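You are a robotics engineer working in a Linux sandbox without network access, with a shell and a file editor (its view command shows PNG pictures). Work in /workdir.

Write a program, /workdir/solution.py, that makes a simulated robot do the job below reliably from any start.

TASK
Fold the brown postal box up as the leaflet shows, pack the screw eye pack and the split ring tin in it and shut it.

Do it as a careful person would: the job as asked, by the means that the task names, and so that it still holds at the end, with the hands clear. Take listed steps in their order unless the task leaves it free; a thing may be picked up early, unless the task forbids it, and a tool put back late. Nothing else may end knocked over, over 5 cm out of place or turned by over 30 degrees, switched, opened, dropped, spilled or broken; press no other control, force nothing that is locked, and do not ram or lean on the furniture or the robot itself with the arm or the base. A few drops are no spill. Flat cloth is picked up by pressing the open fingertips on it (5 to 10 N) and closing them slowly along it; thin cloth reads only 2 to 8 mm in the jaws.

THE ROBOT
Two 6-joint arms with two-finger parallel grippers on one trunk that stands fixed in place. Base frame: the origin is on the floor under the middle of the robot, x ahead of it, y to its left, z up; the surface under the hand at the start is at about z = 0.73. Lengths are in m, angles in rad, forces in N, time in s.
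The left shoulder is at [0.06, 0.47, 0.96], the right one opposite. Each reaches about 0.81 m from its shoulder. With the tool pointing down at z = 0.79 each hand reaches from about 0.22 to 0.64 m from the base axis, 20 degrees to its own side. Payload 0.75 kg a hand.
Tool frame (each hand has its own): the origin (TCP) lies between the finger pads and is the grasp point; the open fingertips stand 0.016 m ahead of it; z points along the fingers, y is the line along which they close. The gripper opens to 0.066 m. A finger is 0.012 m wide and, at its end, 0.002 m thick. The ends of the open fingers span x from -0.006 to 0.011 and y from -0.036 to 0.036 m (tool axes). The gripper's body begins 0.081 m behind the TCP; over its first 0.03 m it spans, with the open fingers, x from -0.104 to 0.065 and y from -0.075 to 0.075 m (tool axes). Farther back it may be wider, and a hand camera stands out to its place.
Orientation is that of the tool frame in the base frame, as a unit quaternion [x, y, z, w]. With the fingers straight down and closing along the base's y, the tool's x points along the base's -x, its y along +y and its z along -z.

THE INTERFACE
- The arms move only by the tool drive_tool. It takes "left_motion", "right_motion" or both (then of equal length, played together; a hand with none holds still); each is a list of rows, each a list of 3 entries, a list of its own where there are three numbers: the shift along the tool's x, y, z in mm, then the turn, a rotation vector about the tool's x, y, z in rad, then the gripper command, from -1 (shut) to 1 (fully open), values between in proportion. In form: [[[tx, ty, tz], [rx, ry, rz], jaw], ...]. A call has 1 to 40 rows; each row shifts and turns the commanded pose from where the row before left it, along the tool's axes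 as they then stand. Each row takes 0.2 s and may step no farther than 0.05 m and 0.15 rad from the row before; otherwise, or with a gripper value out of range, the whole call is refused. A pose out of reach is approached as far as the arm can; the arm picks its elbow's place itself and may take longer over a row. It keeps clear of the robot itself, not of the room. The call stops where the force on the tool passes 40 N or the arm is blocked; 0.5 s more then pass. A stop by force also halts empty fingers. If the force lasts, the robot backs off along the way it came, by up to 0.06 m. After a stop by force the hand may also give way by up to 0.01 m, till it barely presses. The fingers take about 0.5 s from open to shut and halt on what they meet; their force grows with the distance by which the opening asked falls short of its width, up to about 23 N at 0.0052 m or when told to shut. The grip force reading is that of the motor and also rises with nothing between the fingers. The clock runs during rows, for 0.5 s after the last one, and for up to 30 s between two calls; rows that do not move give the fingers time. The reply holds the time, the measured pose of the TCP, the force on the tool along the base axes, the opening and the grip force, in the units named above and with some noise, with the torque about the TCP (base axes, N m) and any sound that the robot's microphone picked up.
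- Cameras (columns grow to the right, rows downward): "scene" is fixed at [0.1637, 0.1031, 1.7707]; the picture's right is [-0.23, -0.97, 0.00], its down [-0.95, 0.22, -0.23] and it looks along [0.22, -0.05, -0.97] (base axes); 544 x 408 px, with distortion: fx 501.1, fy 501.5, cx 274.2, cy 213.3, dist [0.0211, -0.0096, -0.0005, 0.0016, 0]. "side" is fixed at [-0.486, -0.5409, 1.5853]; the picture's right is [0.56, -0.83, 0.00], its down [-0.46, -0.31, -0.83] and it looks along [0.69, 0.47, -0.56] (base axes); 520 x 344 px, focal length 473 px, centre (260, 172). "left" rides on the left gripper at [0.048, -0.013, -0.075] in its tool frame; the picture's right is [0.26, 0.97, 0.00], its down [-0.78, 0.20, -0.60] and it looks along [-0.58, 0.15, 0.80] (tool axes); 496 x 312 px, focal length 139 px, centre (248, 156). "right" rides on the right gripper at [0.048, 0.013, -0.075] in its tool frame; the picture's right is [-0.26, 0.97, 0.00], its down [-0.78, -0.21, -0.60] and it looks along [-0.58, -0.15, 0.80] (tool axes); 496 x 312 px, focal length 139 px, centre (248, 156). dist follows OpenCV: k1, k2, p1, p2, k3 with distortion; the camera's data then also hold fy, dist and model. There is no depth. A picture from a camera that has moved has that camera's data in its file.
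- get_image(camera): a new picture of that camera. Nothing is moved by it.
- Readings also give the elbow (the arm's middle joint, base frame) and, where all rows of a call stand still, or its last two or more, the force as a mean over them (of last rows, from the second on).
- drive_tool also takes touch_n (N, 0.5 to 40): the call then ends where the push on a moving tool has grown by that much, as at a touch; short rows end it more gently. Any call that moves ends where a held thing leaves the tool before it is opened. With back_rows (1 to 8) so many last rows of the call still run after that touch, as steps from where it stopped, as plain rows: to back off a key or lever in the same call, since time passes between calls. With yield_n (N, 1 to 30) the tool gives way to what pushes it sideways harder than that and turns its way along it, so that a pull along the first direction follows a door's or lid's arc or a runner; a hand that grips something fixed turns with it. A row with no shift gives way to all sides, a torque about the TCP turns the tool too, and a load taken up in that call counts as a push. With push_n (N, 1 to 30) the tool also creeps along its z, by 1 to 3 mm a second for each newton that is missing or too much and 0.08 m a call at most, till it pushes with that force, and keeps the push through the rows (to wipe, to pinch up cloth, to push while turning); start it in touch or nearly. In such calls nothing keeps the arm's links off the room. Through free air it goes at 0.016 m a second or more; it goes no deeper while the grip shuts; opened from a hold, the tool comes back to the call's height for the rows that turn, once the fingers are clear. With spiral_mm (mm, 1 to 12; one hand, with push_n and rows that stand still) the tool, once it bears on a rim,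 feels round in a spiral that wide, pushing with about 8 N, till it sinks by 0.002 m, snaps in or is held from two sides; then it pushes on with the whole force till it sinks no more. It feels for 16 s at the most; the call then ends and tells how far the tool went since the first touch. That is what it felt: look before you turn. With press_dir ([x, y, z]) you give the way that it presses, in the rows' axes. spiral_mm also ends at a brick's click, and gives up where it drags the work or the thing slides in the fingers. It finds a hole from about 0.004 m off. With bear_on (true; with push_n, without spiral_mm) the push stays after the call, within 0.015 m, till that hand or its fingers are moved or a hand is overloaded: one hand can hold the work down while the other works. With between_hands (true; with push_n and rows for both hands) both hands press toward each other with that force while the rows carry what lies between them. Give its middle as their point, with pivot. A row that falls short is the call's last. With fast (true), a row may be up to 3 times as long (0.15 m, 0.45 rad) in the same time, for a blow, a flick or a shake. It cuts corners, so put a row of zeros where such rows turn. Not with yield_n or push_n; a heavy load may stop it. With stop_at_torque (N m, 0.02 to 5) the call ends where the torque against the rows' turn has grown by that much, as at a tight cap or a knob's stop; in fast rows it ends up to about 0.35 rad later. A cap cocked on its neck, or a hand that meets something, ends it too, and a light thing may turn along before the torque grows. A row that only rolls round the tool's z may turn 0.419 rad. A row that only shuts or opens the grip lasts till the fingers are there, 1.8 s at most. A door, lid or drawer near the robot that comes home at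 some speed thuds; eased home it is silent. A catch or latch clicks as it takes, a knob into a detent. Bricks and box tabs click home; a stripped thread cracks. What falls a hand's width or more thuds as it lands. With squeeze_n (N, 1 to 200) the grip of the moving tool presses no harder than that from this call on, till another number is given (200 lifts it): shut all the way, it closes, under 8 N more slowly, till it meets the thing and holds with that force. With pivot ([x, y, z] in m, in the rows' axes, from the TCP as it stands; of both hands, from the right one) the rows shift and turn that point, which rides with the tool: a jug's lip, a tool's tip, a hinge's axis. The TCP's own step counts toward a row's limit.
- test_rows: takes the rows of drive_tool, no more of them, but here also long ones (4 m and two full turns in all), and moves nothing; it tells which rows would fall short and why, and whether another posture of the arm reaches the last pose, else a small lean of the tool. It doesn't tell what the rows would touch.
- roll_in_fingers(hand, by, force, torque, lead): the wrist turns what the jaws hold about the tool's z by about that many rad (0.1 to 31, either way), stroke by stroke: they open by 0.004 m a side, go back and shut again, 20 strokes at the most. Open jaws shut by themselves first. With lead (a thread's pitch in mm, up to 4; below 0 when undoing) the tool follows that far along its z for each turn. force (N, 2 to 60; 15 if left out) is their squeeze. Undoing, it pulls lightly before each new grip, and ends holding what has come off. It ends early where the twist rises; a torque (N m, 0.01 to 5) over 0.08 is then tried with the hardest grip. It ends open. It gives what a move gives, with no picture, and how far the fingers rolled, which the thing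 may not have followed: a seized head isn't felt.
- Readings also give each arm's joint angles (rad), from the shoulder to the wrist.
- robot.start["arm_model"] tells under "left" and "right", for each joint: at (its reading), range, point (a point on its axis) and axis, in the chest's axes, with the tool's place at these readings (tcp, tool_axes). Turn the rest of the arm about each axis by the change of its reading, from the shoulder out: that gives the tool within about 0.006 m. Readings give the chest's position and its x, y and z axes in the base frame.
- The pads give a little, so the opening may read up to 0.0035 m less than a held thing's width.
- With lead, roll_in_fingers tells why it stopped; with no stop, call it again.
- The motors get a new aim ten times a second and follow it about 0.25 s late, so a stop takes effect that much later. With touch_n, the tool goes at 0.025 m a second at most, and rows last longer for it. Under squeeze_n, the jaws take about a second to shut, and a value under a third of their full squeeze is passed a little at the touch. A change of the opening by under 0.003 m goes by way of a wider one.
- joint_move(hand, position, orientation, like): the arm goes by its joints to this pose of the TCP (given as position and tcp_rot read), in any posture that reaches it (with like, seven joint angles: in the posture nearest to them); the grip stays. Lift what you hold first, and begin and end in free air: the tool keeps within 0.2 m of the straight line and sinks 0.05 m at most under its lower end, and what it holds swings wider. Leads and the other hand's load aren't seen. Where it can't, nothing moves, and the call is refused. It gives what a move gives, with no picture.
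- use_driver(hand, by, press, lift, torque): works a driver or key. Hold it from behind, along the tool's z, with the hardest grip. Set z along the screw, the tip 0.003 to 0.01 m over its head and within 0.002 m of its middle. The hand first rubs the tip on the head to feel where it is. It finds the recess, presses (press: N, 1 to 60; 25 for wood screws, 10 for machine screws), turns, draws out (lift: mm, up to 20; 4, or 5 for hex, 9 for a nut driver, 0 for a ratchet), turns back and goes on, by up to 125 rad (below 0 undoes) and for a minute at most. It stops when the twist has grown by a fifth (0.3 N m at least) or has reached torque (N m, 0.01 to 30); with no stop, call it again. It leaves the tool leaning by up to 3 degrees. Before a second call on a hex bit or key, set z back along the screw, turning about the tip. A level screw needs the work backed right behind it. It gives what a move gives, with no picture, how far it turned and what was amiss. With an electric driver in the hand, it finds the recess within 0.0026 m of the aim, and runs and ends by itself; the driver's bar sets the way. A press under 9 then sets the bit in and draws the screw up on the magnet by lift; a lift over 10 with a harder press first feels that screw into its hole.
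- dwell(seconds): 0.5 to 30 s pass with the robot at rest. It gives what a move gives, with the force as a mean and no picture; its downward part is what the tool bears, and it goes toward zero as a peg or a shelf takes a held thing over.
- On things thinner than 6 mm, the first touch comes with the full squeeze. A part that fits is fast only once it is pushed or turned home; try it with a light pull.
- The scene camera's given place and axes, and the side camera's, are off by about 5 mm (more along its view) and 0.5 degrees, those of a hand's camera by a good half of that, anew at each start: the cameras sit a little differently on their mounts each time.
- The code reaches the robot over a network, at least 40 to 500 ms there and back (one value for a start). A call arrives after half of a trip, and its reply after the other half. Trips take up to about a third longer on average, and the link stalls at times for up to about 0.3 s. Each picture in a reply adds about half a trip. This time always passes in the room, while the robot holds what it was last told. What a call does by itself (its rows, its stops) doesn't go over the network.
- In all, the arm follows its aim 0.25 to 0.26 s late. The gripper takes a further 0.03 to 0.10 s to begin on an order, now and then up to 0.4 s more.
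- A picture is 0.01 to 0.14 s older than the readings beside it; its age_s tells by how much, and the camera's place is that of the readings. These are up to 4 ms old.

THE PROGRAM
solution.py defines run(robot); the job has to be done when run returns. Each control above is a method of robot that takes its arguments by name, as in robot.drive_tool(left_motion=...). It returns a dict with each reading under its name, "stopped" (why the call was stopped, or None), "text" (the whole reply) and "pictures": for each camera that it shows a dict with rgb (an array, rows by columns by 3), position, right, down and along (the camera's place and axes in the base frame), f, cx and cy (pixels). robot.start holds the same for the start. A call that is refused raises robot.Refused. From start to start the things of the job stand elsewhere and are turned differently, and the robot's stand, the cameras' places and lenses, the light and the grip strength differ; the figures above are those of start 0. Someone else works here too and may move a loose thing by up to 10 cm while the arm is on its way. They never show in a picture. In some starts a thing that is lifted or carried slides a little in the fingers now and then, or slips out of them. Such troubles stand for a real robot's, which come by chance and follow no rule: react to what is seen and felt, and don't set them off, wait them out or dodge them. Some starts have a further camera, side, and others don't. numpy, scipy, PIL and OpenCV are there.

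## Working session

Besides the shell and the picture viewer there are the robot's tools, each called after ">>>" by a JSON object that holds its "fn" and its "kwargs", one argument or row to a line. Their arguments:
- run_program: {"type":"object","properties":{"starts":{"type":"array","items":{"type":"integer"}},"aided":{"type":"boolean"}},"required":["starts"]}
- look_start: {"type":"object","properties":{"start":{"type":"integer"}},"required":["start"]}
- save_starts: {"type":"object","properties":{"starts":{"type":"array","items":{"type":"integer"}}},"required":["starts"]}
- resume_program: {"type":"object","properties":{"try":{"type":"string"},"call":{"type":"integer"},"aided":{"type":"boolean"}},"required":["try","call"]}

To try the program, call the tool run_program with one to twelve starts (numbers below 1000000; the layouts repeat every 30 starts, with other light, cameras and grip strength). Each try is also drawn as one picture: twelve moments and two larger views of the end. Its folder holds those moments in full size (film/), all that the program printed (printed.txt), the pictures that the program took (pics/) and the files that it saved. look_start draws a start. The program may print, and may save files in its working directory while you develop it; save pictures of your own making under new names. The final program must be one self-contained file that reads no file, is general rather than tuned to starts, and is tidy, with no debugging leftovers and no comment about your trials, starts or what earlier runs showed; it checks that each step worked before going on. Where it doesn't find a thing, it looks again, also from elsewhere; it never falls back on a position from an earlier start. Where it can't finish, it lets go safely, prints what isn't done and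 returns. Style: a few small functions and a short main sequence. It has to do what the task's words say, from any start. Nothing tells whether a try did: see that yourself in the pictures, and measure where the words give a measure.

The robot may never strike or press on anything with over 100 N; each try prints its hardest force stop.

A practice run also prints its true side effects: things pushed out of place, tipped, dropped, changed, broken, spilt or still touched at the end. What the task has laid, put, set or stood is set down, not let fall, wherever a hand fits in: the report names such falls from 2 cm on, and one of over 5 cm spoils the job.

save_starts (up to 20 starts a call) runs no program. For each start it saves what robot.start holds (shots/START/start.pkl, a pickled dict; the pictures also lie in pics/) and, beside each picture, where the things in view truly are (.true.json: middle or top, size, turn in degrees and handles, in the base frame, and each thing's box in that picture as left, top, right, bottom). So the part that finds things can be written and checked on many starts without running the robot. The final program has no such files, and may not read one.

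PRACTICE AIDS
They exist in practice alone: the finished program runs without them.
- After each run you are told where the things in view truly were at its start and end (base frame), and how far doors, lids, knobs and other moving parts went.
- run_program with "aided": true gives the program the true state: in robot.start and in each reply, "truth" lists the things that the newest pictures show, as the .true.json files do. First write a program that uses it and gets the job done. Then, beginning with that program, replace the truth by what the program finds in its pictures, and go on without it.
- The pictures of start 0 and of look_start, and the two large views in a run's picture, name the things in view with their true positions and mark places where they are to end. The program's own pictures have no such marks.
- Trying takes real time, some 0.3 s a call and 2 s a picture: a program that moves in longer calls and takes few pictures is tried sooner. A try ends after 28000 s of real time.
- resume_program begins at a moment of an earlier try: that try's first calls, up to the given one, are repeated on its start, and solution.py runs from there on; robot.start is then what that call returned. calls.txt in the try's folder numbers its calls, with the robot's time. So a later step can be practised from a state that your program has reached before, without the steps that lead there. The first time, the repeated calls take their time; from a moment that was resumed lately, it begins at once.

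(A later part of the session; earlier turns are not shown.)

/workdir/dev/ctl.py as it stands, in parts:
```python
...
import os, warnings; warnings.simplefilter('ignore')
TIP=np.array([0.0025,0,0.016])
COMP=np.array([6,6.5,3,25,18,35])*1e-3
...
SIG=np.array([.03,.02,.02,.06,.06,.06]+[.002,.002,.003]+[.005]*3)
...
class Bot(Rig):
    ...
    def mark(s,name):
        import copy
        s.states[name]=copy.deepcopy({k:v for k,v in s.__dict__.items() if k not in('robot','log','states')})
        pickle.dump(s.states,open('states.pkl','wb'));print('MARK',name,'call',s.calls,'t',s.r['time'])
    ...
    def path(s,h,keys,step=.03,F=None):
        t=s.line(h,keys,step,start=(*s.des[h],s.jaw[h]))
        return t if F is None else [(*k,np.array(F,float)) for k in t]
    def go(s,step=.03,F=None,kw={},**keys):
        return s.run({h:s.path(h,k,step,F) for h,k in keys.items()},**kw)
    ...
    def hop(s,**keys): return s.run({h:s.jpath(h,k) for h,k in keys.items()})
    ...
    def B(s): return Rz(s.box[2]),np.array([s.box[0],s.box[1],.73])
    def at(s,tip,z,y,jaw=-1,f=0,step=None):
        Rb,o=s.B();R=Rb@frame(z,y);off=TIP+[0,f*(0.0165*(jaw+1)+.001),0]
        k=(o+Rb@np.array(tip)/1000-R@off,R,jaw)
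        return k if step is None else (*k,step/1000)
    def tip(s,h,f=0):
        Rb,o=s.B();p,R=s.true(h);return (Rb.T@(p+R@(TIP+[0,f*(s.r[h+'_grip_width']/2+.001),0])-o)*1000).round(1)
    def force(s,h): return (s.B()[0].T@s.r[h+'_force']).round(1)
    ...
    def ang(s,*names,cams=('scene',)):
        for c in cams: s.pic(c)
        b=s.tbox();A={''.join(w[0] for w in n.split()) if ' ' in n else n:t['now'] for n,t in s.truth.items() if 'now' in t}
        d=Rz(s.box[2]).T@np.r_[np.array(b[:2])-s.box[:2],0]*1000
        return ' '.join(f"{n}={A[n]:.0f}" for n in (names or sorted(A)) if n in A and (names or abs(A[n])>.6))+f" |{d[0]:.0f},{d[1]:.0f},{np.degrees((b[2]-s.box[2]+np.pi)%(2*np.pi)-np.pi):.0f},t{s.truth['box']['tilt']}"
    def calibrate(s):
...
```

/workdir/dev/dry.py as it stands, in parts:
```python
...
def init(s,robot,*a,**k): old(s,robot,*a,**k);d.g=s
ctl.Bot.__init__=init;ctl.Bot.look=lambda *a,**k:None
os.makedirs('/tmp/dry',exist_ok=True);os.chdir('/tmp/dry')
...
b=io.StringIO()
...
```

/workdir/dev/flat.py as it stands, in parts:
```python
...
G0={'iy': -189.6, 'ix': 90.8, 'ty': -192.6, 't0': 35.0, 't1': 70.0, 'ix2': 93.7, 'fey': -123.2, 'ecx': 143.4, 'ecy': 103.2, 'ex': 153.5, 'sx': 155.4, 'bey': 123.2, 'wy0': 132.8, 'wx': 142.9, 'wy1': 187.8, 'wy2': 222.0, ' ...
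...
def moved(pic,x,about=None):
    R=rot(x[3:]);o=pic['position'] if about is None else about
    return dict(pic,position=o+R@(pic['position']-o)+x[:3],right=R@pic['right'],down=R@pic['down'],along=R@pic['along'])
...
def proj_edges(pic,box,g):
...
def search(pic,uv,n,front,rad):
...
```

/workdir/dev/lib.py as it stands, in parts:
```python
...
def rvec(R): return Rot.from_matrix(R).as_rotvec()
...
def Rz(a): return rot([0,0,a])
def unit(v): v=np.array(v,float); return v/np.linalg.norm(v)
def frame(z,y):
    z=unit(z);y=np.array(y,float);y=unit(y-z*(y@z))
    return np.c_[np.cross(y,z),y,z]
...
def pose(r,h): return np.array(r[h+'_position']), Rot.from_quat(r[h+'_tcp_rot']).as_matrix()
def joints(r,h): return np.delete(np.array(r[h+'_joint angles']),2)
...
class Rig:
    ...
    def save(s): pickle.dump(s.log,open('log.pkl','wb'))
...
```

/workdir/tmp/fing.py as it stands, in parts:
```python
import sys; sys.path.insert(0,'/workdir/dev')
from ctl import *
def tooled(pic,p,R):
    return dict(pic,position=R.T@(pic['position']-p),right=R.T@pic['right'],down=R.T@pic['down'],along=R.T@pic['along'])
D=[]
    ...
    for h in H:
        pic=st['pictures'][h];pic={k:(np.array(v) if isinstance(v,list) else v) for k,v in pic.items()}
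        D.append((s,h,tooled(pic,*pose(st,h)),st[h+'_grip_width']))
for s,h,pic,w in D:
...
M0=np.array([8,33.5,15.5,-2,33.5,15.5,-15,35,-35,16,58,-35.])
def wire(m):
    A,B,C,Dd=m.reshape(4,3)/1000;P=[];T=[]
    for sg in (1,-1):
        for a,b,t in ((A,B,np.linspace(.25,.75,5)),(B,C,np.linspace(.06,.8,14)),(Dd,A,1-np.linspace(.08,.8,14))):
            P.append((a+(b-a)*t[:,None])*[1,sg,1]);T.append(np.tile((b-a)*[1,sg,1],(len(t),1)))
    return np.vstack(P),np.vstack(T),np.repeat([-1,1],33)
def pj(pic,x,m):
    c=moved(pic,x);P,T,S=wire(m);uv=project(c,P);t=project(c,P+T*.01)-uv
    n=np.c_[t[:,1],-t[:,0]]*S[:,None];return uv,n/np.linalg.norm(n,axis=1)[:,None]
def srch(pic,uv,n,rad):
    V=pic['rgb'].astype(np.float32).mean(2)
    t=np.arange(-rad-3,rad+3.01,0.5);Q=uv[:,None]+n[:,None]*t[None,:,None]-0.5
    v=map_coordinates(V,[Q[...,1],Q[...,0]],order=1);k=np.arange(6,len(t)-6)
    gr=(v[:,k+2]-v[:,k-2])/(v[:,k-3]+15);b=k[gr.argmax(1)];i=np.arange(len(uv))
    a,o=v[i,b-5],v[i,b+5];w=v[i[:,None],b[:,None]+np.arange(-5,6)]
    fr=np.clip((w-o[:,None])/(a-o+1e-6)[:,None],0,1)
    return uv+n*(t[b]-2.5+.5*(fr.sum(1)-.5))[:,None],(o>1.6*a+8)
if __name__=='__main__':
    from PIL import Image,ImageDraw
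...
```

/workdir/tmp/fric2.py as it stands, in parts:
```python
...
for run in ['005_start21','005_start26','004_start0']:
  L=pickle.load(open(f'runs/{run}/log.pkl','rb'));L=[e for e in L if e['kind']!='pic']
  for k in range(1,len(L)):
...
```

View /workdir/tmp/m.png

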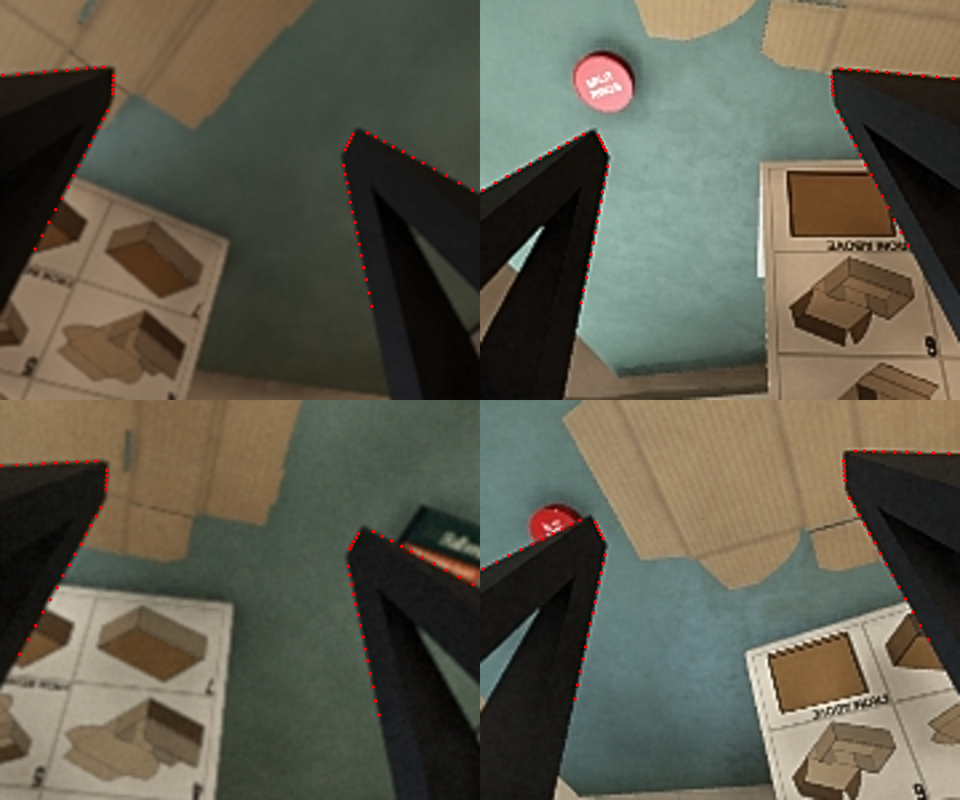

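```bash
cd /workdir; cat > tmp/cal2.py <<'E'
import sys; sys.path.insert(0,'/workdir/dev')
from ctl import *
FM=np.array([7.88,33.33,16.42,-1.72,32.86,15.16,-18.65,37.25,-35.,19.08,53.52,-35.])
src=open('tmp/fing.py').read();exec(src[src.index('def wire'):src.index("if __name__")])
def nominal(h,pic):
    g=SG[h];a=unit([-.577,.153*g,.802]);r=unit([.2565*g,.9665,0]);r=unit(r-a*(a@r))
    return dict(pic,position=np.array([.048,-.013*g,-.075]),along=a,right=r,down=np.cross(a,r))
def camera(h,pic,q,th):
    c=moved(nominal(h,pic),th[6:]);p,R=fk(h,q+th[:6])
    return dict(c,position=p+R@c['position'],**{k:R@c[k] for k in('right','down','along')})
def qof(r,h):
    q=joints(r,h);q2=ik(h,*pose(r,h),q);return q if q2 is None or abs(q2-q).max()>.01 else q2
L=pickle.load(open('runs/006_start21/log.pkl','rb'));S=pickle.load(open('runs/006_start21/states.pkl','rb'))
box0=S['cal']['box'];TH={};OB={}
for h in H:
    th=S['cal']['th'][h].copy();V=[(e['r']['pictures'][h],qof(e['last'],h)) for e in L[:25] if e['kind']=='pic' and e['cam']==h]
    for rad in (6,3,2):
        O=[]
        for pic,q in V:
            uv,n,fr=proj_edges(camera(h,pic,q,th),box0,G0);m,g=search(pic,uv,n,fr,rad)
            u2,n2=pj(nominal(h,pic),th[6:],FM);m2,g2=srch(pic,u2,n2,rad);O.append((pic,q,m,n,g,m2,n2,g2))
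        def res(th,box=box0,O=O,h=h):
            out=[th/SIG]
            for pic,q,m,n,g,m2,n2,g2 in O:
                out+=[((proj_edges(camera(h,pic,q,th),box,G0)[0]-m)*n).sum(1)[g]/.6,((pj(nominal(h,pic),th[6:],FM)[0]-m2)*n2).sum(1)[g2]/.3]
            return np.concatenate(out)
        s=least_squares(res,th,x_scale=SIG,loss='cauchy');th=s.x
    print(h,np.degrees(th[:6]).round(2),(th[6:]*1000).round(1),np.median(abs(s.fun)),s.cost);TH[h]=th;OB[h]=res
s=least_squares(lambda x:np.r_[OB['left'](x[:12],x[24:]),OB['right'](x[12:24],x[24:])],np.r_[TH['left'],TH['right'],box0],loss='cauchy',x_scale=np.r_[SIG,SIG,.01,.01,.01])
print('free box',s.x[24:]-box0,s.cost,np.degrees(s.x[:6]).round(2),np.degrees(s.x[12:18]).round(2))
TH={'left':s.x[:12],'right':s.x[12:24]};box=s.x[24:]
def low(h,r):
    p,R=fk(h,qof(r,h)+TH[h][:6]);w=r[h+'_grip_width']/2*1000
    P=np.array([[x,sg*(w+t),z] for x,z in((7.9,16.4),(-1.7,15.2)) for sg in(1,-1) for t in(0,2)])/1000
    return (((P@R.T+p)[:,2]-.73)*1000).round(1)
for run,ids in (('007_start21',(2,5,6,7)),('010_start21',(1,4,5,6,7))):
    L=pickle.load(open(f'runs/{run}/log.pkl','rb'))
    for i in ids:
        h=L[i]['hands'][0];print(run,i,h,low(h,L[i]['r']),L[i]['r'][h+'_force'])
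S['cal2']=dict(S['cal'],th=TH,box=box);pickle.dump(S,open('runs/006_start21/states.pkl','wb'))
E
python3 tmp/cal2.py
```

```text
left [-1.12 -0.93  1.11  4.28 -1.4   0.8 ] [-2.9  1.4  4.   5.   3.2 -3.9] 0.37555926137114976 166.65418617496283
right [-0.71  0.67 -0.75  0.16  2.41  0.24] [-4.1 -1.8  1.4  4.9  2.7  1.8] 0.539742977766615 269.3512784450793
free box [-0.0061 -0.0079 -0.0175] 232.5133437988232 [-0.04 -0.56  0.51  4.33 -1.24  0.77] [-0.79 -0.85  1.69  0.45  1.91  0.7 ]
007_start21 2 right [2.8 3.2 2.8 2.3 8.6 9.1 8.6 8.1] [-4.2, -7.3, 17.4]
007_start21 5 left [52.4 53.8  3.2  1.7 53.1 54.6  3.9  2.5] [-2.3, 1.5, 5.2]
007_start21 6 left [51.6 53.1  2.6  1.1 52.3 53.8  3.3  1.8] [-9.5, 9.0, 14.5]
007_start21 7 left [51.  52.5  2.5  1.  51.7 53.2  3.2  1.7] [-12.6, 14.7, 24.9]
010_start21 1 right [ 3.5  3.5  3.5  3.5  9.9 10.   9.9  9.9] [-8.2, -9.0, 8.2]
010_start21 4 left [1.6 1.6 1.6 1.6 7.6 7.6 7.6 7.6] [-7.4, 4.7, 9.7]
010_start21 5 left [1.6 1.6 1.6 1.6 7.7 7.7 7.7 7.6] [-8.8, 5.2, 15.0]
010_start21 6 left [1.5 1.5 1.5 1.5 7.6 7.6 7.6 7.5] [-8.3, 8.0, 19.0]
010_start21 7 left [1.5 1.5 1.5 1.5 7.6 7.6 7.6 7.6] [-9.6, 9.7, 21.8]
```

```bash
cd /workdir
python3 - <<'E'
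s=open('dev/ctl.py').read()
s=s.replace("TIP=np.array([0.0025,0,0.016])","TIP=np.array([0.003,0,0.016])")
s=s.replace("d=Rz(s.box[2]).T@np.r_[np.array(b[:2])-s.box[:2],0]*1000","if getattr(s,'b0',None) is None: s.b0=np.array(b)\n        d=Rz(s.box[2]).T@np.r_[np.array(b[:2])-s.b0[:2],0]*1000").replace("(b[2]-s.box[2]+np.pi)","(b[2]-s.b0[2]+np.pi)")
open('dev/ctl.py','w').write(s)
s=open('dev/dry.py').read()
s=s.replace("ctl.Bot.look=lambda *a,**k:None","ctl.Bot.look=lambda *a,**k:None;ctl.Bot.ang=lambda *a,**k:''")
open('dev/dry.py','w').write(s)
E
cat > solution.py <<'E'
import sys; sys.path.insert(0,'/workdir/dev')
from ctl import *
def run(robot):
    g=Bot(robot,('006_start21','cal2'))
    try: main(g)
    finally: g.save()
def main(g):
    g.ang()
    z=[0,-.7,-1];y=[1,0,0]
    g.hop(right=[g.at([-30,30,60],z,y)]);g.go(right=[g.at([-30,30,14],z,y),g.at([-30,30,7],z,y,step=3),g.at([-30,30,4],z,y,step=3)])
    print(g.tip('right'),g.force('right'))
    z=[-.14,0,-1];y=[-1,0,0];f=-1
    A=lambda p,st=None:g.at(p,z,y,1,f,st)
    g.hop(left=[A([163,0,70])]);g.go(left=[A([163,0,10])]);print(g.tip('left',f),g.force('left'))
    for p in ([163,0,4],[163,0,2],[163,0,1],[159,0,1],[156,0,1],[153,0,1]):
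        g.go(left=[A(p,2)]);print(p,g.tip('left',f),g.force('left'))
    g.pic('left')
    for a in (4,8,15,25,40,60,75):
        p=[96.5+57*np.cos(np.radians(a)),0,1+57*np.sin(np.radians(a))]
        g.go(left=[A(p,3)]);print(a,np.round(p),g.tip('left',f),g.force('left'),g.ang())
    g.pic('left');g.pic('right')
    g.mark('under')
E
python3 dev/dry.py
```

```text
dry ok 29 s
```

>>> {"fn": "resume_program", "kwargs": {
  "try": "006_start21",
  "call": 25,
  "aided": true
}}

```text
start 21: the program ran to its end; ended at 74 s after 28 calls; force stops 0; side effects: post box is still touched; picture: runs/011_start21/film.png
truly, at the start (base frame, m): brown postal box middle [0.38, 0.053, 0.731], turned -175.0 degrees; screw eye pack middle [0.415, 0.415, 0.738], turned 89.0 degrees; brown postal box inside top [0.38, 0.051, 0.733], turned -175.0 degrees; split ring tin middle [0.426, -0.306, 0.738], turned 172.0 degrees; brown postal box inner wall middle [0.366, 0.214, 0.731], turned to -0.0 degrees (shut 90.0, open 0.0); brown postal box wall top middle [0.369, 0.181, 0.731], turned to -0.0 degrees (shut 90.0, open 0.0); brown postal box front wall middle [0.372, 0.149, 0.731], turned to -0.0 degrees (shut 90.0, open 0.0); brown postal box lid middle [0.396, -0.134, 0.731], turned to -0.0 degrees (shut 90.0, open 0.0); brown postal box back wall middle [0.388, -0.043, 0.731], turned to -0.0 degrees (shut 90.0, open 0.0); brown postal box right lid wing middle [0.283, -0.147, 0.731], turned to 0.0 degrees (shut 90.0, open 0.0); brown postal box right back ear middle [0.262, -0.051, 0.731], turned to 0.0 degrees (shut 90.0, open 0.0); brown postal box right front ear middle [0.246, 0.134, 0.731], turned to -0.0 degrees (shut 90.0, open 0.0);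 brown postal box left front ear middle [0.497, 0.156, 0.731], turned to -0.0 degrees (shut 90.0, open 0.0); brown postal box lid flap middle [0.404, -0.22, 0.731], turned to -0.0 degrees (shut 90.0, open 0.0); brown postal box right side middle [0.254, 0.042, 0.731], turned to -0.0 degrees (shut 90.0, open 0.0); brown postal box left lid wing middle [0.51, -0.127, 0.731], turned to 0.0 degrees (shut 90.0, open 0.0)
truly, at the end (base frame, m): brown postal box middle [0.382, 0.055, 0.731], turned -175.0 degrees; screw eye pack middle [0.415, 0.415, 0.738], turned 89.0 degrees; brown postal box inside top [0.382, 0.053, 0.733], turned -175.0 degrees; split ring tin middle [0.426, -0.306, 0.738], turned 172.0 degrees; brown postal box back wall middle [0.39, -0.041, 0.731], turned to 0.0 degrees (shut 90.0, open 0.0); brown postal box left side middle [0.508, 0.066, 0.731], turned to 0.0 degrees (shut 90.0, open 0.0); brown postal box right side middle [0.256, 0.044, 0.731], turned to 0.0 degrees (shut 90.0, open 0.0); brown postal box left back ear middle [0.516, -0.026, 0.731], turned to 0.0 degrees (shut 90.0, open 0.0); brown postal box right back ear middle [0.264, -0.049, 0.731], turned to 0.0 degrees (shut 90.0, open 0.0); brown postal box front wall middle [0.373, 0.151, 0.731], turned to -0.0 degrees (shut 90.0, open 0.0); brown postal box right front ear middle [0.248, 0.136, 0.732], turned to -0.0 degrees (shut 90.0, open 0.0); brown postal box lid middle [0.398, -0.132, 0.731], turned to -0.0 degrees (shut 90.0, open 0.0); brown postal box left front ear middle [0.499, 0.158, 0.732], turned to -0.0 degrees (shut 90.0, open 0.0); brown postal box wall top middle [0.371, 0.183, 0.732], turned to -0.0 degrees (shut 90.0, open 0.0); brown postal box left lid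 wing middle [0.512, -0.125, 0.731], turned to 0.0 degrees (shut 90.0, open 0.0); brown postal box inner wall middle [0.368, 0.216, 0.732], turned to -0.0 degrees (shut 90.0, open 0.0)
truly, parts that move: brown postal box inner wall turns from 90 (shut) to 0 (open) degrees: -0 at the start, -0 to -0 on the way, -0 at the end; brown postal box wall top turns from 90 (shut) to 0 (open) degrees: -0 at the start, -0 to -0 on the way, -0 at the end; brown postal box front wall turns from 90 (shut) to 0 (open) degrees: -0 at the start, -0 to -0 on the way, -0 at the end; brown postal box lid turns from 90 (shut) to 0 (open) degrees: -0 at the start, -0 to -0 on the way, -0 at the end; brown postal box back wall turns from 90 (shut) to 0 (open) degrees: -0 at the start, -0 to -0 on the way, 0 at the end; brown postal box right lid wing turns from 90 (shut) to 0 (open) degrees: 0 at the start, 0 to 0 on the way, 0 at the end; brown postal box right back ear turns from 90 (shut) to 0 (open) degrees: 0 at the start, 0 to 0 on the way, 0 at the end; brown postal box right front ear turns from 90 (shut) to 0 (open) degrees: -0 at the start, -0 to -0 on the way, -0 at the end
[-31.   29.    6.7] [8.  6.3 7.5]
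  ! 55.8 None ["left hand out of reach, approached as far as the arm can: row 2 (row 2: the arm would meet the robot's body; short by 0.018 m and 0.0 rad)"]
[163.2   0.1  27.6] [0.8 0.4 4.3]
[163, 0, 4] [161.9   1.8  23.7] [ 2.7 -7.8  3.3]
  ! 58.1 None ["left hand out of reach, approached as far as the arm can: row 1 (row 1: the arm would meet the robot's body; short by 0.007 m and 0.017 rad)"]
[163, 0, 2] [161.9   1.5  23.5] [ 2.4 -7.5  3.1]
[163, 0, 1] [161.8   1.6  23.5] [ 2.1 -7.7  3. ]
[159, 0, 1] [156.8   5.9  26.1] [ 4.2 -9.9  1.9]
[156, 0, 1] [153.7   6.3  25.9] [ 3.5 -8.7  1.5]
[153, 0, 1] [151.2   7.2  26.2] [  4.  -10.1   3.5]
4 [153.   0.   5.] [150.6   5.   30.3] [-1.8  6.9 -6.2]  |-2,-1,0,t0
8 [153.   0.   9.] [152.2   5.2  34.8] [-2.2  6.  -5.1]  |-2,-2,0,t0
15 [152.   0.  16.] [149.7   6.3  42.6] [ 0.8  0.2 -5.1]  |-2,-2,0,t0
25 [148.   0.  25.] [146.9   6.6  51.6] [ 0.6  0.5 -5.2]  |-2,-2,0,t0
40 [140.   0.  38.] [138.5   6.5  63. ] [ 0.   0.6 -6.2]  |-2,-2,0,t0
60 [125.   0.  50.] [123.    4.6  75.3] [ 1.3  0.2 -5.8]  |-2,-2,0,t0
75 [111.   0.  56.] [110.8   4.8  80.3] [  4.5 -10.5   1.6]  |-2,-2,0,t0
MARK under call 53 t 73.2
```

View /workdir/runs/011_start21/film.png

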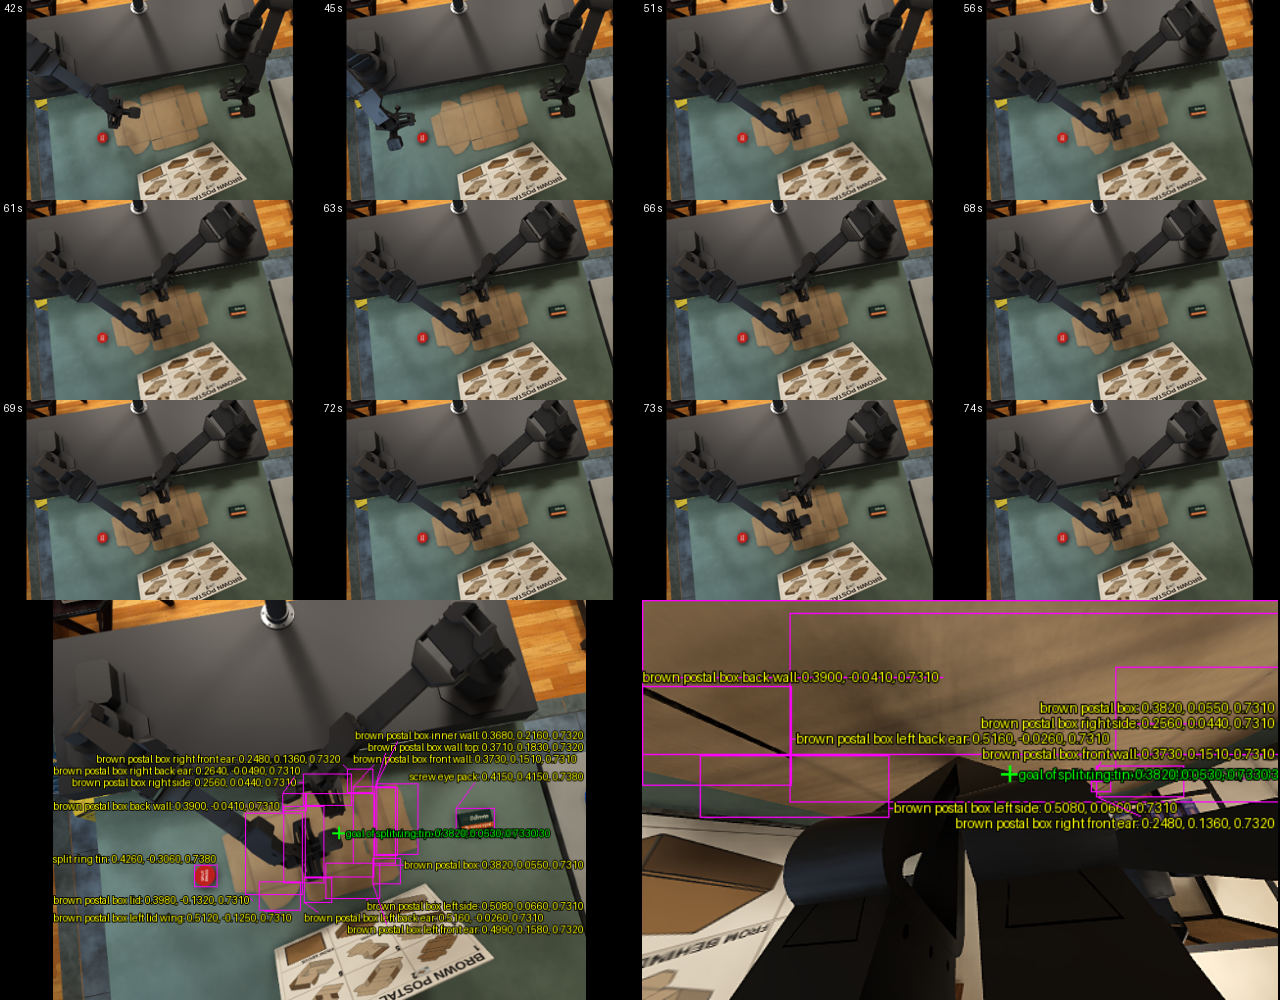

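```bash
cd /workdir; cat > solution.py <<'E'
import sys; sys.path.insert(0,'/workdir/dev')
from ctl import *
def run(robot):
    g=Bot(robot,('006_start21','cal2'))
    try: main(g)
    finally: g.save()
def probe(g):
    f=open('probe.txt','w');p,R=g.cmd['left'];D=frame([0,0,-1],[1,0,0])
    for x,z in ((.28,.75),(.27,.75),(.26,.75),(.255,.75),(.25,.75),(.24,.75),(.2,.75)):
        p1=np.array([x,.05,.88]);rows=[[(R.T@(p1-p)*1000).tolist(),rvec(R.T@D).tolist(),1],[[0,0,(.88-z)*1000],[0,0,0],1]]
        print(x,z,g.robot.test_rows(left_motion=rows)['text'],file=f);g.calls+=1
def main(g):
    g.ang()
    if hasattr(g.robot,'test_rows'): probe(g)
    z=[0,-.7,-1];y=[1,0,0]
    g.hop(right=[g.at([0,30,60],z,y)]);g.go(right=[g.at([0,30,14],z,y),g.at([0,30,7],z,y,step=3),g.at([0,30,4],z,y,step=3)])
    print(g.tip('right'),g.force('right'))
    z=[.14,0,-1];y=[-1,0,0];f=1
    A=lambda p,st=None:g.at(p,z,y,1,f,st)
    g.hop(left=[A([-163,0,70])]);g.go(left=[A([-163,0,10])]);print(g.tip('left',f),g.force('left'))
    for p in ([-163,0,4],[-163,0,2],[-163,0,1],[-159,0,1],[-156,0,1],[-153,0,1]):
        g.go(left=[A(p,2)]);print(p,g.tip('left',f),g.force('left'))
    g.pic('left')
    for a in (4,8,15,25,40,60,75):
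        p=[-96.5-57*np.cos(np.radians(a)),0,1+57*np.sin(np.radians(a))]
        g.go(left=[A(p,3)]);print(a,np.round(p),g.tip('left',f),g.force('left'),g.ang())
    g.pic('left');g.pic('right')
    g.mark('under')
E
python3 dev/dry.py
```

```text
[ 0. 30.  4.] [-7.4 -4.2 -1.4]

    with contextlib.redirect_stdout(b): runpy.run_path('/workdir/solution.py')['run'](d)
  File "/workdir/solution.py", line 5, in run
  File "/workdir/solution.py", line 20, in main
    if q1 is None: raise RuntimeError(f'out of reach {h} {k[0]}')
RuntimeError: out of reach left [0.5053 0.0512 0.8206]
```

>>> {"fn": "resume_program", "kwargs": {
  "try": "006_start21",
  "call": 25,
  "aided": true
}}

```text
start 21: the program crashed; ended at 52 s after 10 calls; force stops 0; side effects: post box is still touched; picture: runs/012_start21/film.png
truly, at the start (base frame, m): brown postal box middle [0.38, 0.053, 0.731], turned -175.0 degrees; screw eye pack middle [0.415, 0.415, 0.738], turned 89.0 degrees; brown postal box inside top [0.38, 0.051, 0.733], turned -175.0 degrees; split ring tin middle [0.426, -0.306, 0.738], turned 172.0 degrees; brown postal box inner wall middle [0.366, 0.214, 0.731], turned to -0.0 degrees (shut 90.0, open 0.0); brown postal box wall top middle [0.369, 0.181, 0.731], turned to -0.0 degrees (shut 90.0, open 0.0); brown postal box front wall middle [0.372, 0.149, 0.731], turned to -0.0 degrees (shut 90.0, open 0.0); brown postal box lid middle [0.396, -0.134, 0.731], turned to -0.0 degrees (shut 90.0, open 0.0); brown postal box back wall middle [0.388, -0.043, 0.731], turned to -0.0 degrees (shut 90.0, open 0.0); brown postal box right lid wing middle [0.283, -0.147, 0.731], turned to 0.0 degrees (shut 90.0, open 0.0); brown postal box right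 back ear middle [0.262, -0.051, 0.731], turned to 0.0 degrees (shut 90.0, open 0.0); brown postal box right front ear middle [0.246, 0.134, 0.731], turned to -0.0 degrees (shut 90.0, open 0.0); brown postal box left front ear middle [0.497, 0.156, 0.731], turned to -0.0 degrees (shut 90.0, open 0.0); brown postal box lid flap middle [0.404, -0.22, 0.731], turned to -0.0 degrees (shut 90.0, open 0.0); brown postal box right side middle [0.254, 0.042, 0.731], turned to -0.0 degrees (shut 90.0, open 0.0); brown postal box left lid wing middle [0.51, -0.127, 0.731], turned to 0.0 degrees (shut 90.0, open 0.0)
truly, at the end (base frame, m): brown postal box middle [0.38, 0.053, 0.731], turned -175.0 degrees; screw eye pack middle [0.415, 0.415, 0.738], turned 89.0 degrees; brown postal box inside top [0.38, 0.052, 0.733], turned -175.0 degrees; split ring tin middle [0.426, -0.306, 0.738], turned 172.0 degrees; brown postal box back wall middle [0.389, -0.043, 0.731], turned to 0.0 degrees (shut 90.0, open 0.0); brown postal box right side middle [0.255, 0.042, 0.731], turned to 0.0 degrees (shut 90.0, open 0.0); brown postal box left side middle [0.506, 0.064, 0.731], turned to 0.0 degrees (shut 90.0, open 0.0); brown postal box front wall middle [0.372, 0.149, 0.732], turned to -0.0 degrees (shut 90.0, open 0.0); brown postal box right back ear middle [0.263, -0.05, 0.732], turned to 0.0 degrees (shut 90.0, open 0.0); brown postal box left back ear middle [0.514, -0.028, 0.732], turned to 0.0 degrees (shut 90.0, open 0.0); brown postal box lid middle [0.397, -0.133, 0.732], turned to 0.0 degrees (shut 90.0, open 0.0); brown postal box wall top middle [0.369, 0.182, 0.732], turned to -0.0 degrees (shut 90.0, open 0.0); brown postal box right front ear middle [0.247, 0.135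, 0.732], turned to -0.0 degrees (shut 90.0, open 0.0); brown postal box left front ear middle [0.498, 0.157, 0.732], turned to -0.0 degrees (shut 90.0, open 0.0); brown postal box right lid wing middle [0.284, -0.146, 0.732], turned to 0.0 degrees (shut 90.0, open 0.0); brown postal box left lid wing middle [0.51, -0.126, 0.732], turned to 0.0 degrees (shut 90.0, open 0.0)
truly, parts that move: brown postal box inner wall turns from 90 (shut) to 0 (open) degrees: -0 at the start, -0 to -0 on the way, -0 at the end; brown postal box wall top turns from 90 (shut) to 0 (open) degrees: -0 at the start, -0 to -0 on the way, -0 at the end; brown postal box front wall turns from 90 (shut) to 0 (open) degrees: -0 at the start, -0 to -0 on the way, -0 at the end; brown postal box lid turns from 90 (shut) to 0 (open) degrees: -0 at the start, -0 to -0 on the way, 0 at the end; brown postal box back wall turns from 90 (shut) to 0 (open) degrees: -0 at the start, -0 to -0 on the way, 0 at the end; brown postal box right lid wing turns from 90 (shut) to 0 (open) degrees: 0 at the start, 0 to 0 on the way, 0 at the end; brown postal box right back ear turns from 90 (shut) to 0 (open) degrees: 0 at the start, 0 to 0 on the way, 0 at the end; brown postal box right front ear turns from 90 (shut) to 0 (open) degrees: -0 at the start, -0 to -0 on the way, -0 at the end
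[-0.7 29.2  6.6] [8.1 6.8 7.9]
Traceback (most recent call last):
  File "solution.py", line 5, in run
    try: main(g)
         ~~~~^^^
  File "solution.py", line 20, in main
    g.hop(left=[A([-163,0,70])]);g.go(left=[A([-163,0,10])]);print(g.tip('left',f),g.force('left'))
    ~~~~~^^^^^^^^^^^^^^^^^^^^^^^
  File "/workdir/dev/ctl.py", line 88, in hop
    def hop(s,**keys): return s.run({h:s.jpath(h,k) for h,k in keys.items()})
                                       ~~~~~~~^^^^^
  File "/workdir/dev/ctl.py", line 82, in jpath
    if q1 is None: raise RuntimeError(f'out of reach {h} {k[0]}')
                   ^^^^^^^^^^^^^^^^^^^^^^^^^^^^^^^^^^^^^^^^^^^^^^
RuntimeError: out of reach left [0.5053 0.0512 0.8206]
```

```bash
cd /workdir; cut -c1-260 runs/012_start21/probe.txt; python3 - <<'E'
s=open('solution.py').read()
s=s.replace("    if hasattr(g.robot,'test_rows'): probe(g)\n","")
s=s.replace("z=[.14,0,-1];y=[-1,0,0];f=1","z=[.14,.6,-1];y=[-1,0,-.14];f=1")
s=s.replace("z=[0,-.7,-1];y=[1,0,0]","z=[-.3,-.8,-1];y=[1,0,0]")
s=s.replace("[0,30,","[20,40,")
s=s.replace("[-163,0,4],[-163,0,2],[-163,0,1],[-159,0,1],[-156,0,1],[-153,0,1]","[-163,0,6],[-163,0,4],[-163,0,3],[-159,0,3],[-156,0,3],[-153,0,3]")
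s=s.replace(",0,1+57",",0,3+57")
open('solution.py','w').write(s)
E
python3 dev/dry.py
```

```text
0.28 0.75 every row is in reach
0.27 0.75 every row is in reach
0.26 0.75 every row is in reach
0.255 0.75 every row is in reach
0.25 0.75 left hand would fall short: row 2 (row 2: the arm would meet the robot's body; short by 0.013 m and 0.0 rad; no clear posture reaches the last pose from here; it does with the tool turned by [0.0, 0.262, 0.0] rad about the base axes)
0.24 0.75 left hand would fall short: row 2 (row 2: the arm would meet the robot's body; short by 0.013 m and 0.0 rad; no clear posture reaches the last pose from here; it does with the tool turned by [0.0, 0.262, 0.0] rad about the base axes)
0.2 0.75 left hand would fall short: row 2 (row 2: the arm would meet the robot's body; short by 0.104 m and 0.0 rad; no clear posture reaches the last pose from here)
dry ok 29 s
```

>>> {"fn": "resume_program", "kwargs": {
  "try": "006_start21",
  "call": 25,
  "aided": true
}}

```text
start 21: the program ran to its end; ended at 74 s after 28 calls; force stops 0; side effects: post box is still touched; picture: runs/013_start21/film.png
truly, at the start (base frame, m): brown postal box middle [0.38, 0.053, 0.731], turned -175.0 degrees; screw eye pack middle [0.415, 0.415, 0.738], turned 89.0 degrees; brown postal box inside top [0.38, 0.051, 0.733], turned -175.0 degrees; split ring tin middle [0.426, -0.306, 0.738], turned 172.0 degrees; brown postal box inner wall middle [0.366, 0.214, 0.731], turned to -0.0 degrees (shut 90.0, open 0.0); brown postal box wall top middle [0.369, 0.181, 0.731], turned to -0.0 degrees (shut 90.0, open 0.0); brown postal box front wall middle [0.372, 0.149, 0.731], turned to -0.0 degrees (shut 90.0, open 0.0); brown postal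 box lid middle [0.396, -0.134, 0.731], turned to -0.0 degrees (shut 90.0, open 0.0); brown postal box back wall middle [0.388, -0.043, 0.731], turned to -0.0 degrees (shut 90.0, open 0.0); brown postal box right lid wing middle [0.283, -0.147, 0.731], turned to 0.0 degrees (shut 90.0, open 0.0); brown postal box right back ear middle [0.262, -0.051, 0.731], turned to 0.0 degrees (shut 90.0, open 0.0); brown postal box right front ear middle [0.246, 0.134, 0.731], turned to -0.0 degrees (shut 90.0, open 0.0); brown postal box left front ear middle [0.497, 0.156, 0.731], turned to -0.0 degrees (shut 90.0, open 0.0); brown postal box lid flap middle [0.404, -0.22, 0.731], turned to -0.0 degrees (shut 90.0, open 0.0); brown postal box right side middle [0.254, 0.042, 0.731], turned to -0.0 degrees (shut 90.0, open 0.0); brown postal box left lid wing middle [0.51, -0.127, 0.731], turned to 0.0 degrees (shut 90.0, open 0.0)
truly, at the end (base frame, m): brown postal box middle [0.38, 0.056, 0.731], turned -174.0 degrees; screw eye pack middle [0.415, 0.415, 0.738], turned 89.0 degrees; brown postal box inside top [0.38, 0.054, 0.733], turned -174.0 degrees; split ring tin middle [0.426, -0.306, 0.738], turned 172.0 degrees; brown postal box back wall middle [0.389, -0.04, 0.731], turned to 0.0 degrees (shut 90.0, open 0.0); brown postal box left side middle [0.505, 0.068, 0.732], turned to 0.7 degrees (shut 90.0, open 0.0); brown postal box right back ear middle [0.263, -0.048, 0.732], turned to 0.0 degrees (shut 90.0, open 0.0); brown postal box right side middle [0.254, 0.044, 0.732], turned to 0.0 degrees (shut 90.0, open 0.0); brown postal box left front ear middle [0.496, 0.161, 0.732], turned to -0.0 degrees (shut 90.0, open 0.0); brown postal box left back ear middle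 [0.514, -0.024, 0.732], turned to 0.0 degrees (shut 90.0, open 0.0); brown postal box front wall middle [0.37, 0.152, 0.732], turned to -0.0 degrees (shut 90.0, open 0.0); brown postal box lid middle [0.398, -0.13, 0.731], turned to -0.0 degrees (shut 90.0, open 0.0); brown postal box wall top middle [0.367, 0.185, 0.732], turned to -0.0 degrees (shut 90.0, open 0.0); brown postal box right lid wing middle [0.285, -0.145, 0.732], turned to 0.0 degrees (shut 90.0, open 0.0); brown postal box right front ear middle [0.245, 0.136, 0.732], turned to -0.0 degrees (shut 90.0, open 0.0); brown postal box inner wall middle [0.364, 0.217, 0.732], turned to -0.0 degrees (shut 90.0, open 0.0)
truly, parts that move: brown postal box inner wall turns from 90 (shut) to 0 (open) degrees: -0 at the start, -0 to -0 on the way, -0 at the end; brown postal box wall top turns from 90 (shut) to 0 (open) degrees: -0 at the start, -0 to -0 on the way, -0 at the end; brown postal box front wall turns from 90 (shut) to 0 (open) degrees: -0 at the start, -0 to -0 on the way, -0 at the end; brown postal box lid turns from 90 (shut) to 0 (open) degrees: -0 at the start, -0 to -0 on the way, -0 at the end; brown postal box back wall turns from 90 (shut) to 0 (open) degrees: -0 at the start, -0 to -0 on the way, 0 at the end; brown postal box right lid wing turns from 90 (shut) to 0 (open) degrees: 0 at the start, 0 to 0 on the way, 0 at the end; brown postal box right back ear turns from 90 (shut) to 0 (open) degrees: 0 at the start, 0 to 0 on the way, 0 at the end; brown postal box right front ear turns from 90 (shut) to 0 (open) degrees: -0 at the start, -0 to -0 on the way, -0 at the end
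[19.7 37.6  6.7] [5.6 5.6 9.9]
[-164.1   -1.6    9.9] [11.7 -8.5  4.2]
[-163, 0, 6] [-163.1   -1.     5.4] [12.2 -9.3  5.1]
[-163, 0, 4] [-163.3   -0.7    4.5] [12.2 -9.4  5.9]
[-163, 0, 3] [-164.    -0.4    4.5] [ 7.3 -7.5  5.6]
[-159, 0, 3] [-162.3   -0.8    4.5] [-15.   10.5  -6.4]
[-156, 0, 3] [-159.3   -1.1    4.5] [-14.2  10.4  -6.8]
[-153, 0, 3] [-158.3   -1.8    4.8] [-16.4  10.7  -6.6]
4 [-153.    0.    7.] [-157.5   -2.9    7. ] [-10.4   6.   -8.3] ls=3 |-0,-3,0,t0
8 [-153.    0.   11.] [-154.8   -2.1   11.1] [-13.6   9.4  -6.9] ls=1 |1,-3,1,t0
15 [-152.    0.   18.] [-151.4    0.    17.1] [-11.1   7.5  -6.8] ls=1 |1,-3,1,t0
25 [-148.    0.   27.] [-148.1   -0.4   27.8] [-11.9   8.9  -6.2] ls=1 |1,-3,1,t0
40 [-140.    0.   40.] [-140.8    0.6   39.7] [-13.   10.   -5.4] ls=1 |1,-3,1,t0
60 [-125.    0.   52.] [-126.2   -0.8   51.3] [-12.6   9.2  -5.7] ls=1 |-0,-3,1,t0
75 [-111.    0.   58.] [-111.4   -0.6   56.1] [-11.6   9.2  -4.5] ls=1 |-0,-3,1,t0
MARK under call 53 t 73.6
```

```bash
cd /workdir; cat > solution.py <<'E'
import sys; sys.path.insert(0,'/workdir/dev')
from ctl import *
def run(robot):
    g=Bot(robot,('006_start21','cal2'))
    try: main(g)
    finally: g.save()
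def main(g):
    g.ang()
    z=[-.3,-.8,-1];y=[1,0,0]
    g.hop(right=[g.at([20,40,60],z,y)]);g.go(right=[g.at([20,40,14],z,y),g.at([20,40,7],z,y,step=3),g.at([20,40,2],z,y,step=3)])
    print(g.tip('right'),g.force('right'))
    z=[.14,.6,-1];y=[-1,0,-.14];f=1
    A=lambda p,j=1,st=None:(*g.at(p,z,y,1,f)[:2],j,(st or 30)/1000)
    g.hop(left=[A([-163,0,70])]);g.go(left=[A([-163,0,10]),A([-163,0,3.5],1,2)])
    def st(t): print(t,g.tip('left',f),g.force('left'),g.r['left_grip_width'],g.r['left_grasp_force'],g.ang())
    st('down')
    g.go(left=[A([-163,0,3.5],-1)]*6,kw=dict(squeeze_n=4));st('sq')
    g.mark('sq')
    for h in (6,9,14,20,28,36,44):
        g.go(left=[A([-163,0,h],-1,2)]);st(h)
    g.pic('left');g.pic('right')
    g.mark('under')
E
python3 dev/dry.py
```

```text
dry ok 24 s
```

>>> {"fn": "resume_program", "kwargs": {
  "try": "006_start21",
  "call": 25,
  "aided": true
}}

```text
start 21: the program ran to its end; ended at 70 s after 24 calls; force stops 0; side effects: post box is still touched; picture: runs/014_start21/film.png
truly, at the start (base frame, m): brown postal box middle [0.38, 0.053, 0.731], turned -175.0 degrees; screw eye pack middle [0.415, 0.415, 0.738], turned 89.0 degrees; brown postal box inside top [0.38, 0.051, 0.733], turned -175.0 degrees; split ring tin middle [0.426, -0.306, 0.738], turned 172.0 degrees; brown postal box inner wall middle [0.366, 0.214, 0.731], turned to -0.0 degrees (shut 90.0, open 0.0); brown postal box wall top middle [0.369, 0.181, 0.731], turned to -0.0 degrees (shut 90.0, open 0.0); brown postal box front wall middle [0.372, 0.149, 0.731], turned to -0.0 degrees (shut 90.0, open 0.0); brown postal box lid middle [0.396, -0.134, 0.731], turned to -0.0 degrees (shut 90.0, open 0.0); brown postal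 box back wall middle [0.388, -0.043, 0.731], turned to -0.0 degrees (shut 90.0, open 0.0); brown postal box right lid wing middle [0.283, -0.147, 0.731], turned to 0.0 degrees (shut 90.0, open 0.0); brown postal box right back ear middle [0.262, -0.051, 0.731], turned to 0.0 degrees (shut 90.0, open 0.0); brown postal box right front ear middle [0.246, 0.134, 0.731], turned to -0.0 degrees (shut 90.0, open 0.0); brown postal box left front ear middle [0.497, 0.156, 0.731], turned to -0.0 degrees (shut 90.0, open 0.0); brown postal box lid flap middle [0.404, -0.22, 0.731], turned to -0.0 degrees (shut 90.0, open 0.0); brown postal box right side middle [0.254, 0.042, 0.731], turned to -0.0 degrees (shut 90.0, open 0.0); brown postal box left lid wing middle [0.51, -0.127, 0.731], turned to 0.0 degrees (shut 90.0, open 0.0)
truly, at the end (base frame, m): brown postal box middle [0.373, 0.057, 0.731], turned -172.0 degrees; screw eye pack middle [0.415, 0.415, 0.738], turned 89.0 degrees; brown postal box inside top [0.373, 0.055, 0.733], turned -172.0 degrees; split ring tin middle [0.426, -0.306, 0.738], turned 172.0 degrees; brown postal box back wall middle [0.386, -0.038, 0.731], turned to 0.0 degrees (shut 90.0, open 0.0); brown postal box left side middle [0.497, 0.074, 0.732], turned to 0.2 degrees (shut 90.0, open 0.0); brown postal box left back ear middle [0.51, -0.017, 0.732], turned to 0.0 degrees (shut 90.0, open 0.0); brown postal box left front ear middle [0.485, 0.166, 0.732], turned to -0.0 degrees (shut 90.0, open 0.0); brown postal box right side middle [0.248, 0.04, 0.732], turned to 0.0 degrees (shut 90.0, open 0.0); brown postal box right back ear middle [0.26, -0.052, 0.732], turned to 0.0 degrees (shut 90.0, open 0.0); brown postal box lid middle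 [0.398, -0.128, 0.731], turned to -0.0 degrees (shut 90.0, open 0.0); brown postal box front wall middle [0.359, 0.153, 0.731], turned to -0.0 degrees (shut 90.0, open 0.0); postal box leaflet middle [0.689, 0.065, 0.863], turned -78.0 degrees; brown postal box right lid wing middle [0.286, -0.147, 0.732], turned to 0.0 degrees (shut 90.0, open 0.0); brown postal box right front ear middle [0.235, 0.132, 0.732], turned to -0.0 degrees (shut 90.0, open 0.0); brown postal box wall top middle [0.355, 0.185, 0.732], turned to 0.0 degrees (shut 90.0, open 0.0)
truly, parts that move: brown postal box inner wall turns from 90 (shut) to 0 (open) degrees: -0 at the start, -0 to -0 on the way, -0 at the end; brown postal box wall top turns from 90 (shut) to 0 (open) degrees: -0 at the start, -0 to -0 on the way, 0 at the end; brown postal box front wall turns from 90 (shut) to 0 (open) degrees: -0 at the start, -0 to -0 on the way, -0 at the end; brown postal box lid turns from 90 (shut) to 0 (open) degrees: -0 at the start, -0 to -0 on the way, -0 at the end; brown postal box back wall turns from 90 (shut) to 0 (open) degrees: -0 at the start, -0 to -0 on the way, 0 at the end; brown postal box right lid wing turns from 90 (shut) to 0 (open) degrees: 0 at the start, 0 to 0 on the way, 0 at the end; brown postal box right back ear turns from 90 (shut) to 0 (open) degrees: 0 at the start, 0 to 0 on the way, 0 at the end; brown postal box right front ear turns from 90 (shut) to 0 (open) degrees: -0 at the start, -0 to -0 on the way, -0 at the end
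[18.9 37.4  6.6] [ 5.4  5.7 10.7]
down [-163.9   -0.     4.6] [ 8.8 -5.5  5.2] 0.066 0.1  |-1,-2,0,t0
sq [-156.2   -6.3    5.9] [ 3.3 -3.9  1.8] 0.0366 1.6 ls=1 |1,-3,1,t0
MARK sq call 33 t 59.2
6 [-152.4  -10.4   10.2] [-18.2   8.8  -7.3] 0.0213 2.2 ls=6 |5,-4,2,t0
9 [-141.    -6.8   13.4] [-3.5  1.3 -7.5] 0.0078 0.1  |8,-5,3,t0
14 [-126.3    1.3   16.4] [-8.1  5.1 -6.7] 0.0 0.1  |8,-5,3,t0
20 [-130.9   -0.4   24.1] [-13.1  10.9  -6.7] 0.0 0.1  |8,-5,3,t0
28 [-130.6   -0.5   31.9] [-11.8   9.   -7.2] 0.0 0.2  |8,-5,3,t0
36 [-131.2    0.8   41.3] [-3.5  2.4 -5.7] 0.0 0.0  |8,-5,3,t0
44 [-130.3   -0.8   46.7] [-9.4  7.8 -5. ] 0.0 0.0  |8,-5,3,t0
MARK under call 49 t 69.9
```

```bash
cd /workdir
cat > solution.py <<'E'
import sys; sys.path.insert(0,'/workdir/dev')
from ctl import *
def run(robot):
    g=Bot(robot,('006_start21','cal2'))
    try: main(g)
    finally: g.save()
def main(g):
    g.ang()
    z=[-.3,-.8,-1];y=[1,0,0]
    g.hop(right=[g.at([-40,30,60],z,y)]);g.go(right=[g.at([-40,30,14],z,y),g.at([-40,30,7],z,y,step=3),g.at([-40,30,1],z,y,step=3)])
    print(g.tip('right'),g.force('right'))
    g.mark('hold')
    d=unit([-.25,1,0]);z=d+[0,0,-np.tan(np.radians(34))];y=[0,0,-1];f=1
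    P=lambda s,h:np.array([-124,-123,h])+s*d
    A=lambda s,h,st=None:g.at(P(s,h),z,y,1,f,st)
    def st(t,look=True): print(t,g.tip('left',f),g.force('left'),g.ang() if look else '')
    g.hop(left=[A(-8,70)]);g.go(left=[A(-8,12)]);h=6;g.go(left=[A(-8,h,2)]);st(h,0)
    for i in range(8):
        z0=g.tip('left',f)[2];h-=1;g.go(left=[A(-8,h)]);st(h,0)
        if g.tip('left',f)[2]-h>1.2 and z0-g.tip('left',f)[2]<.3: break
    for s in (-4,0,4,8,14,22):
        g.go(left=[A(s,h,2)]);st(s)
    g.pic('left');g.pic('right')
    g.mark('under')
E
python3 dev/dry.py
```

```text
dry ok 27 s
```

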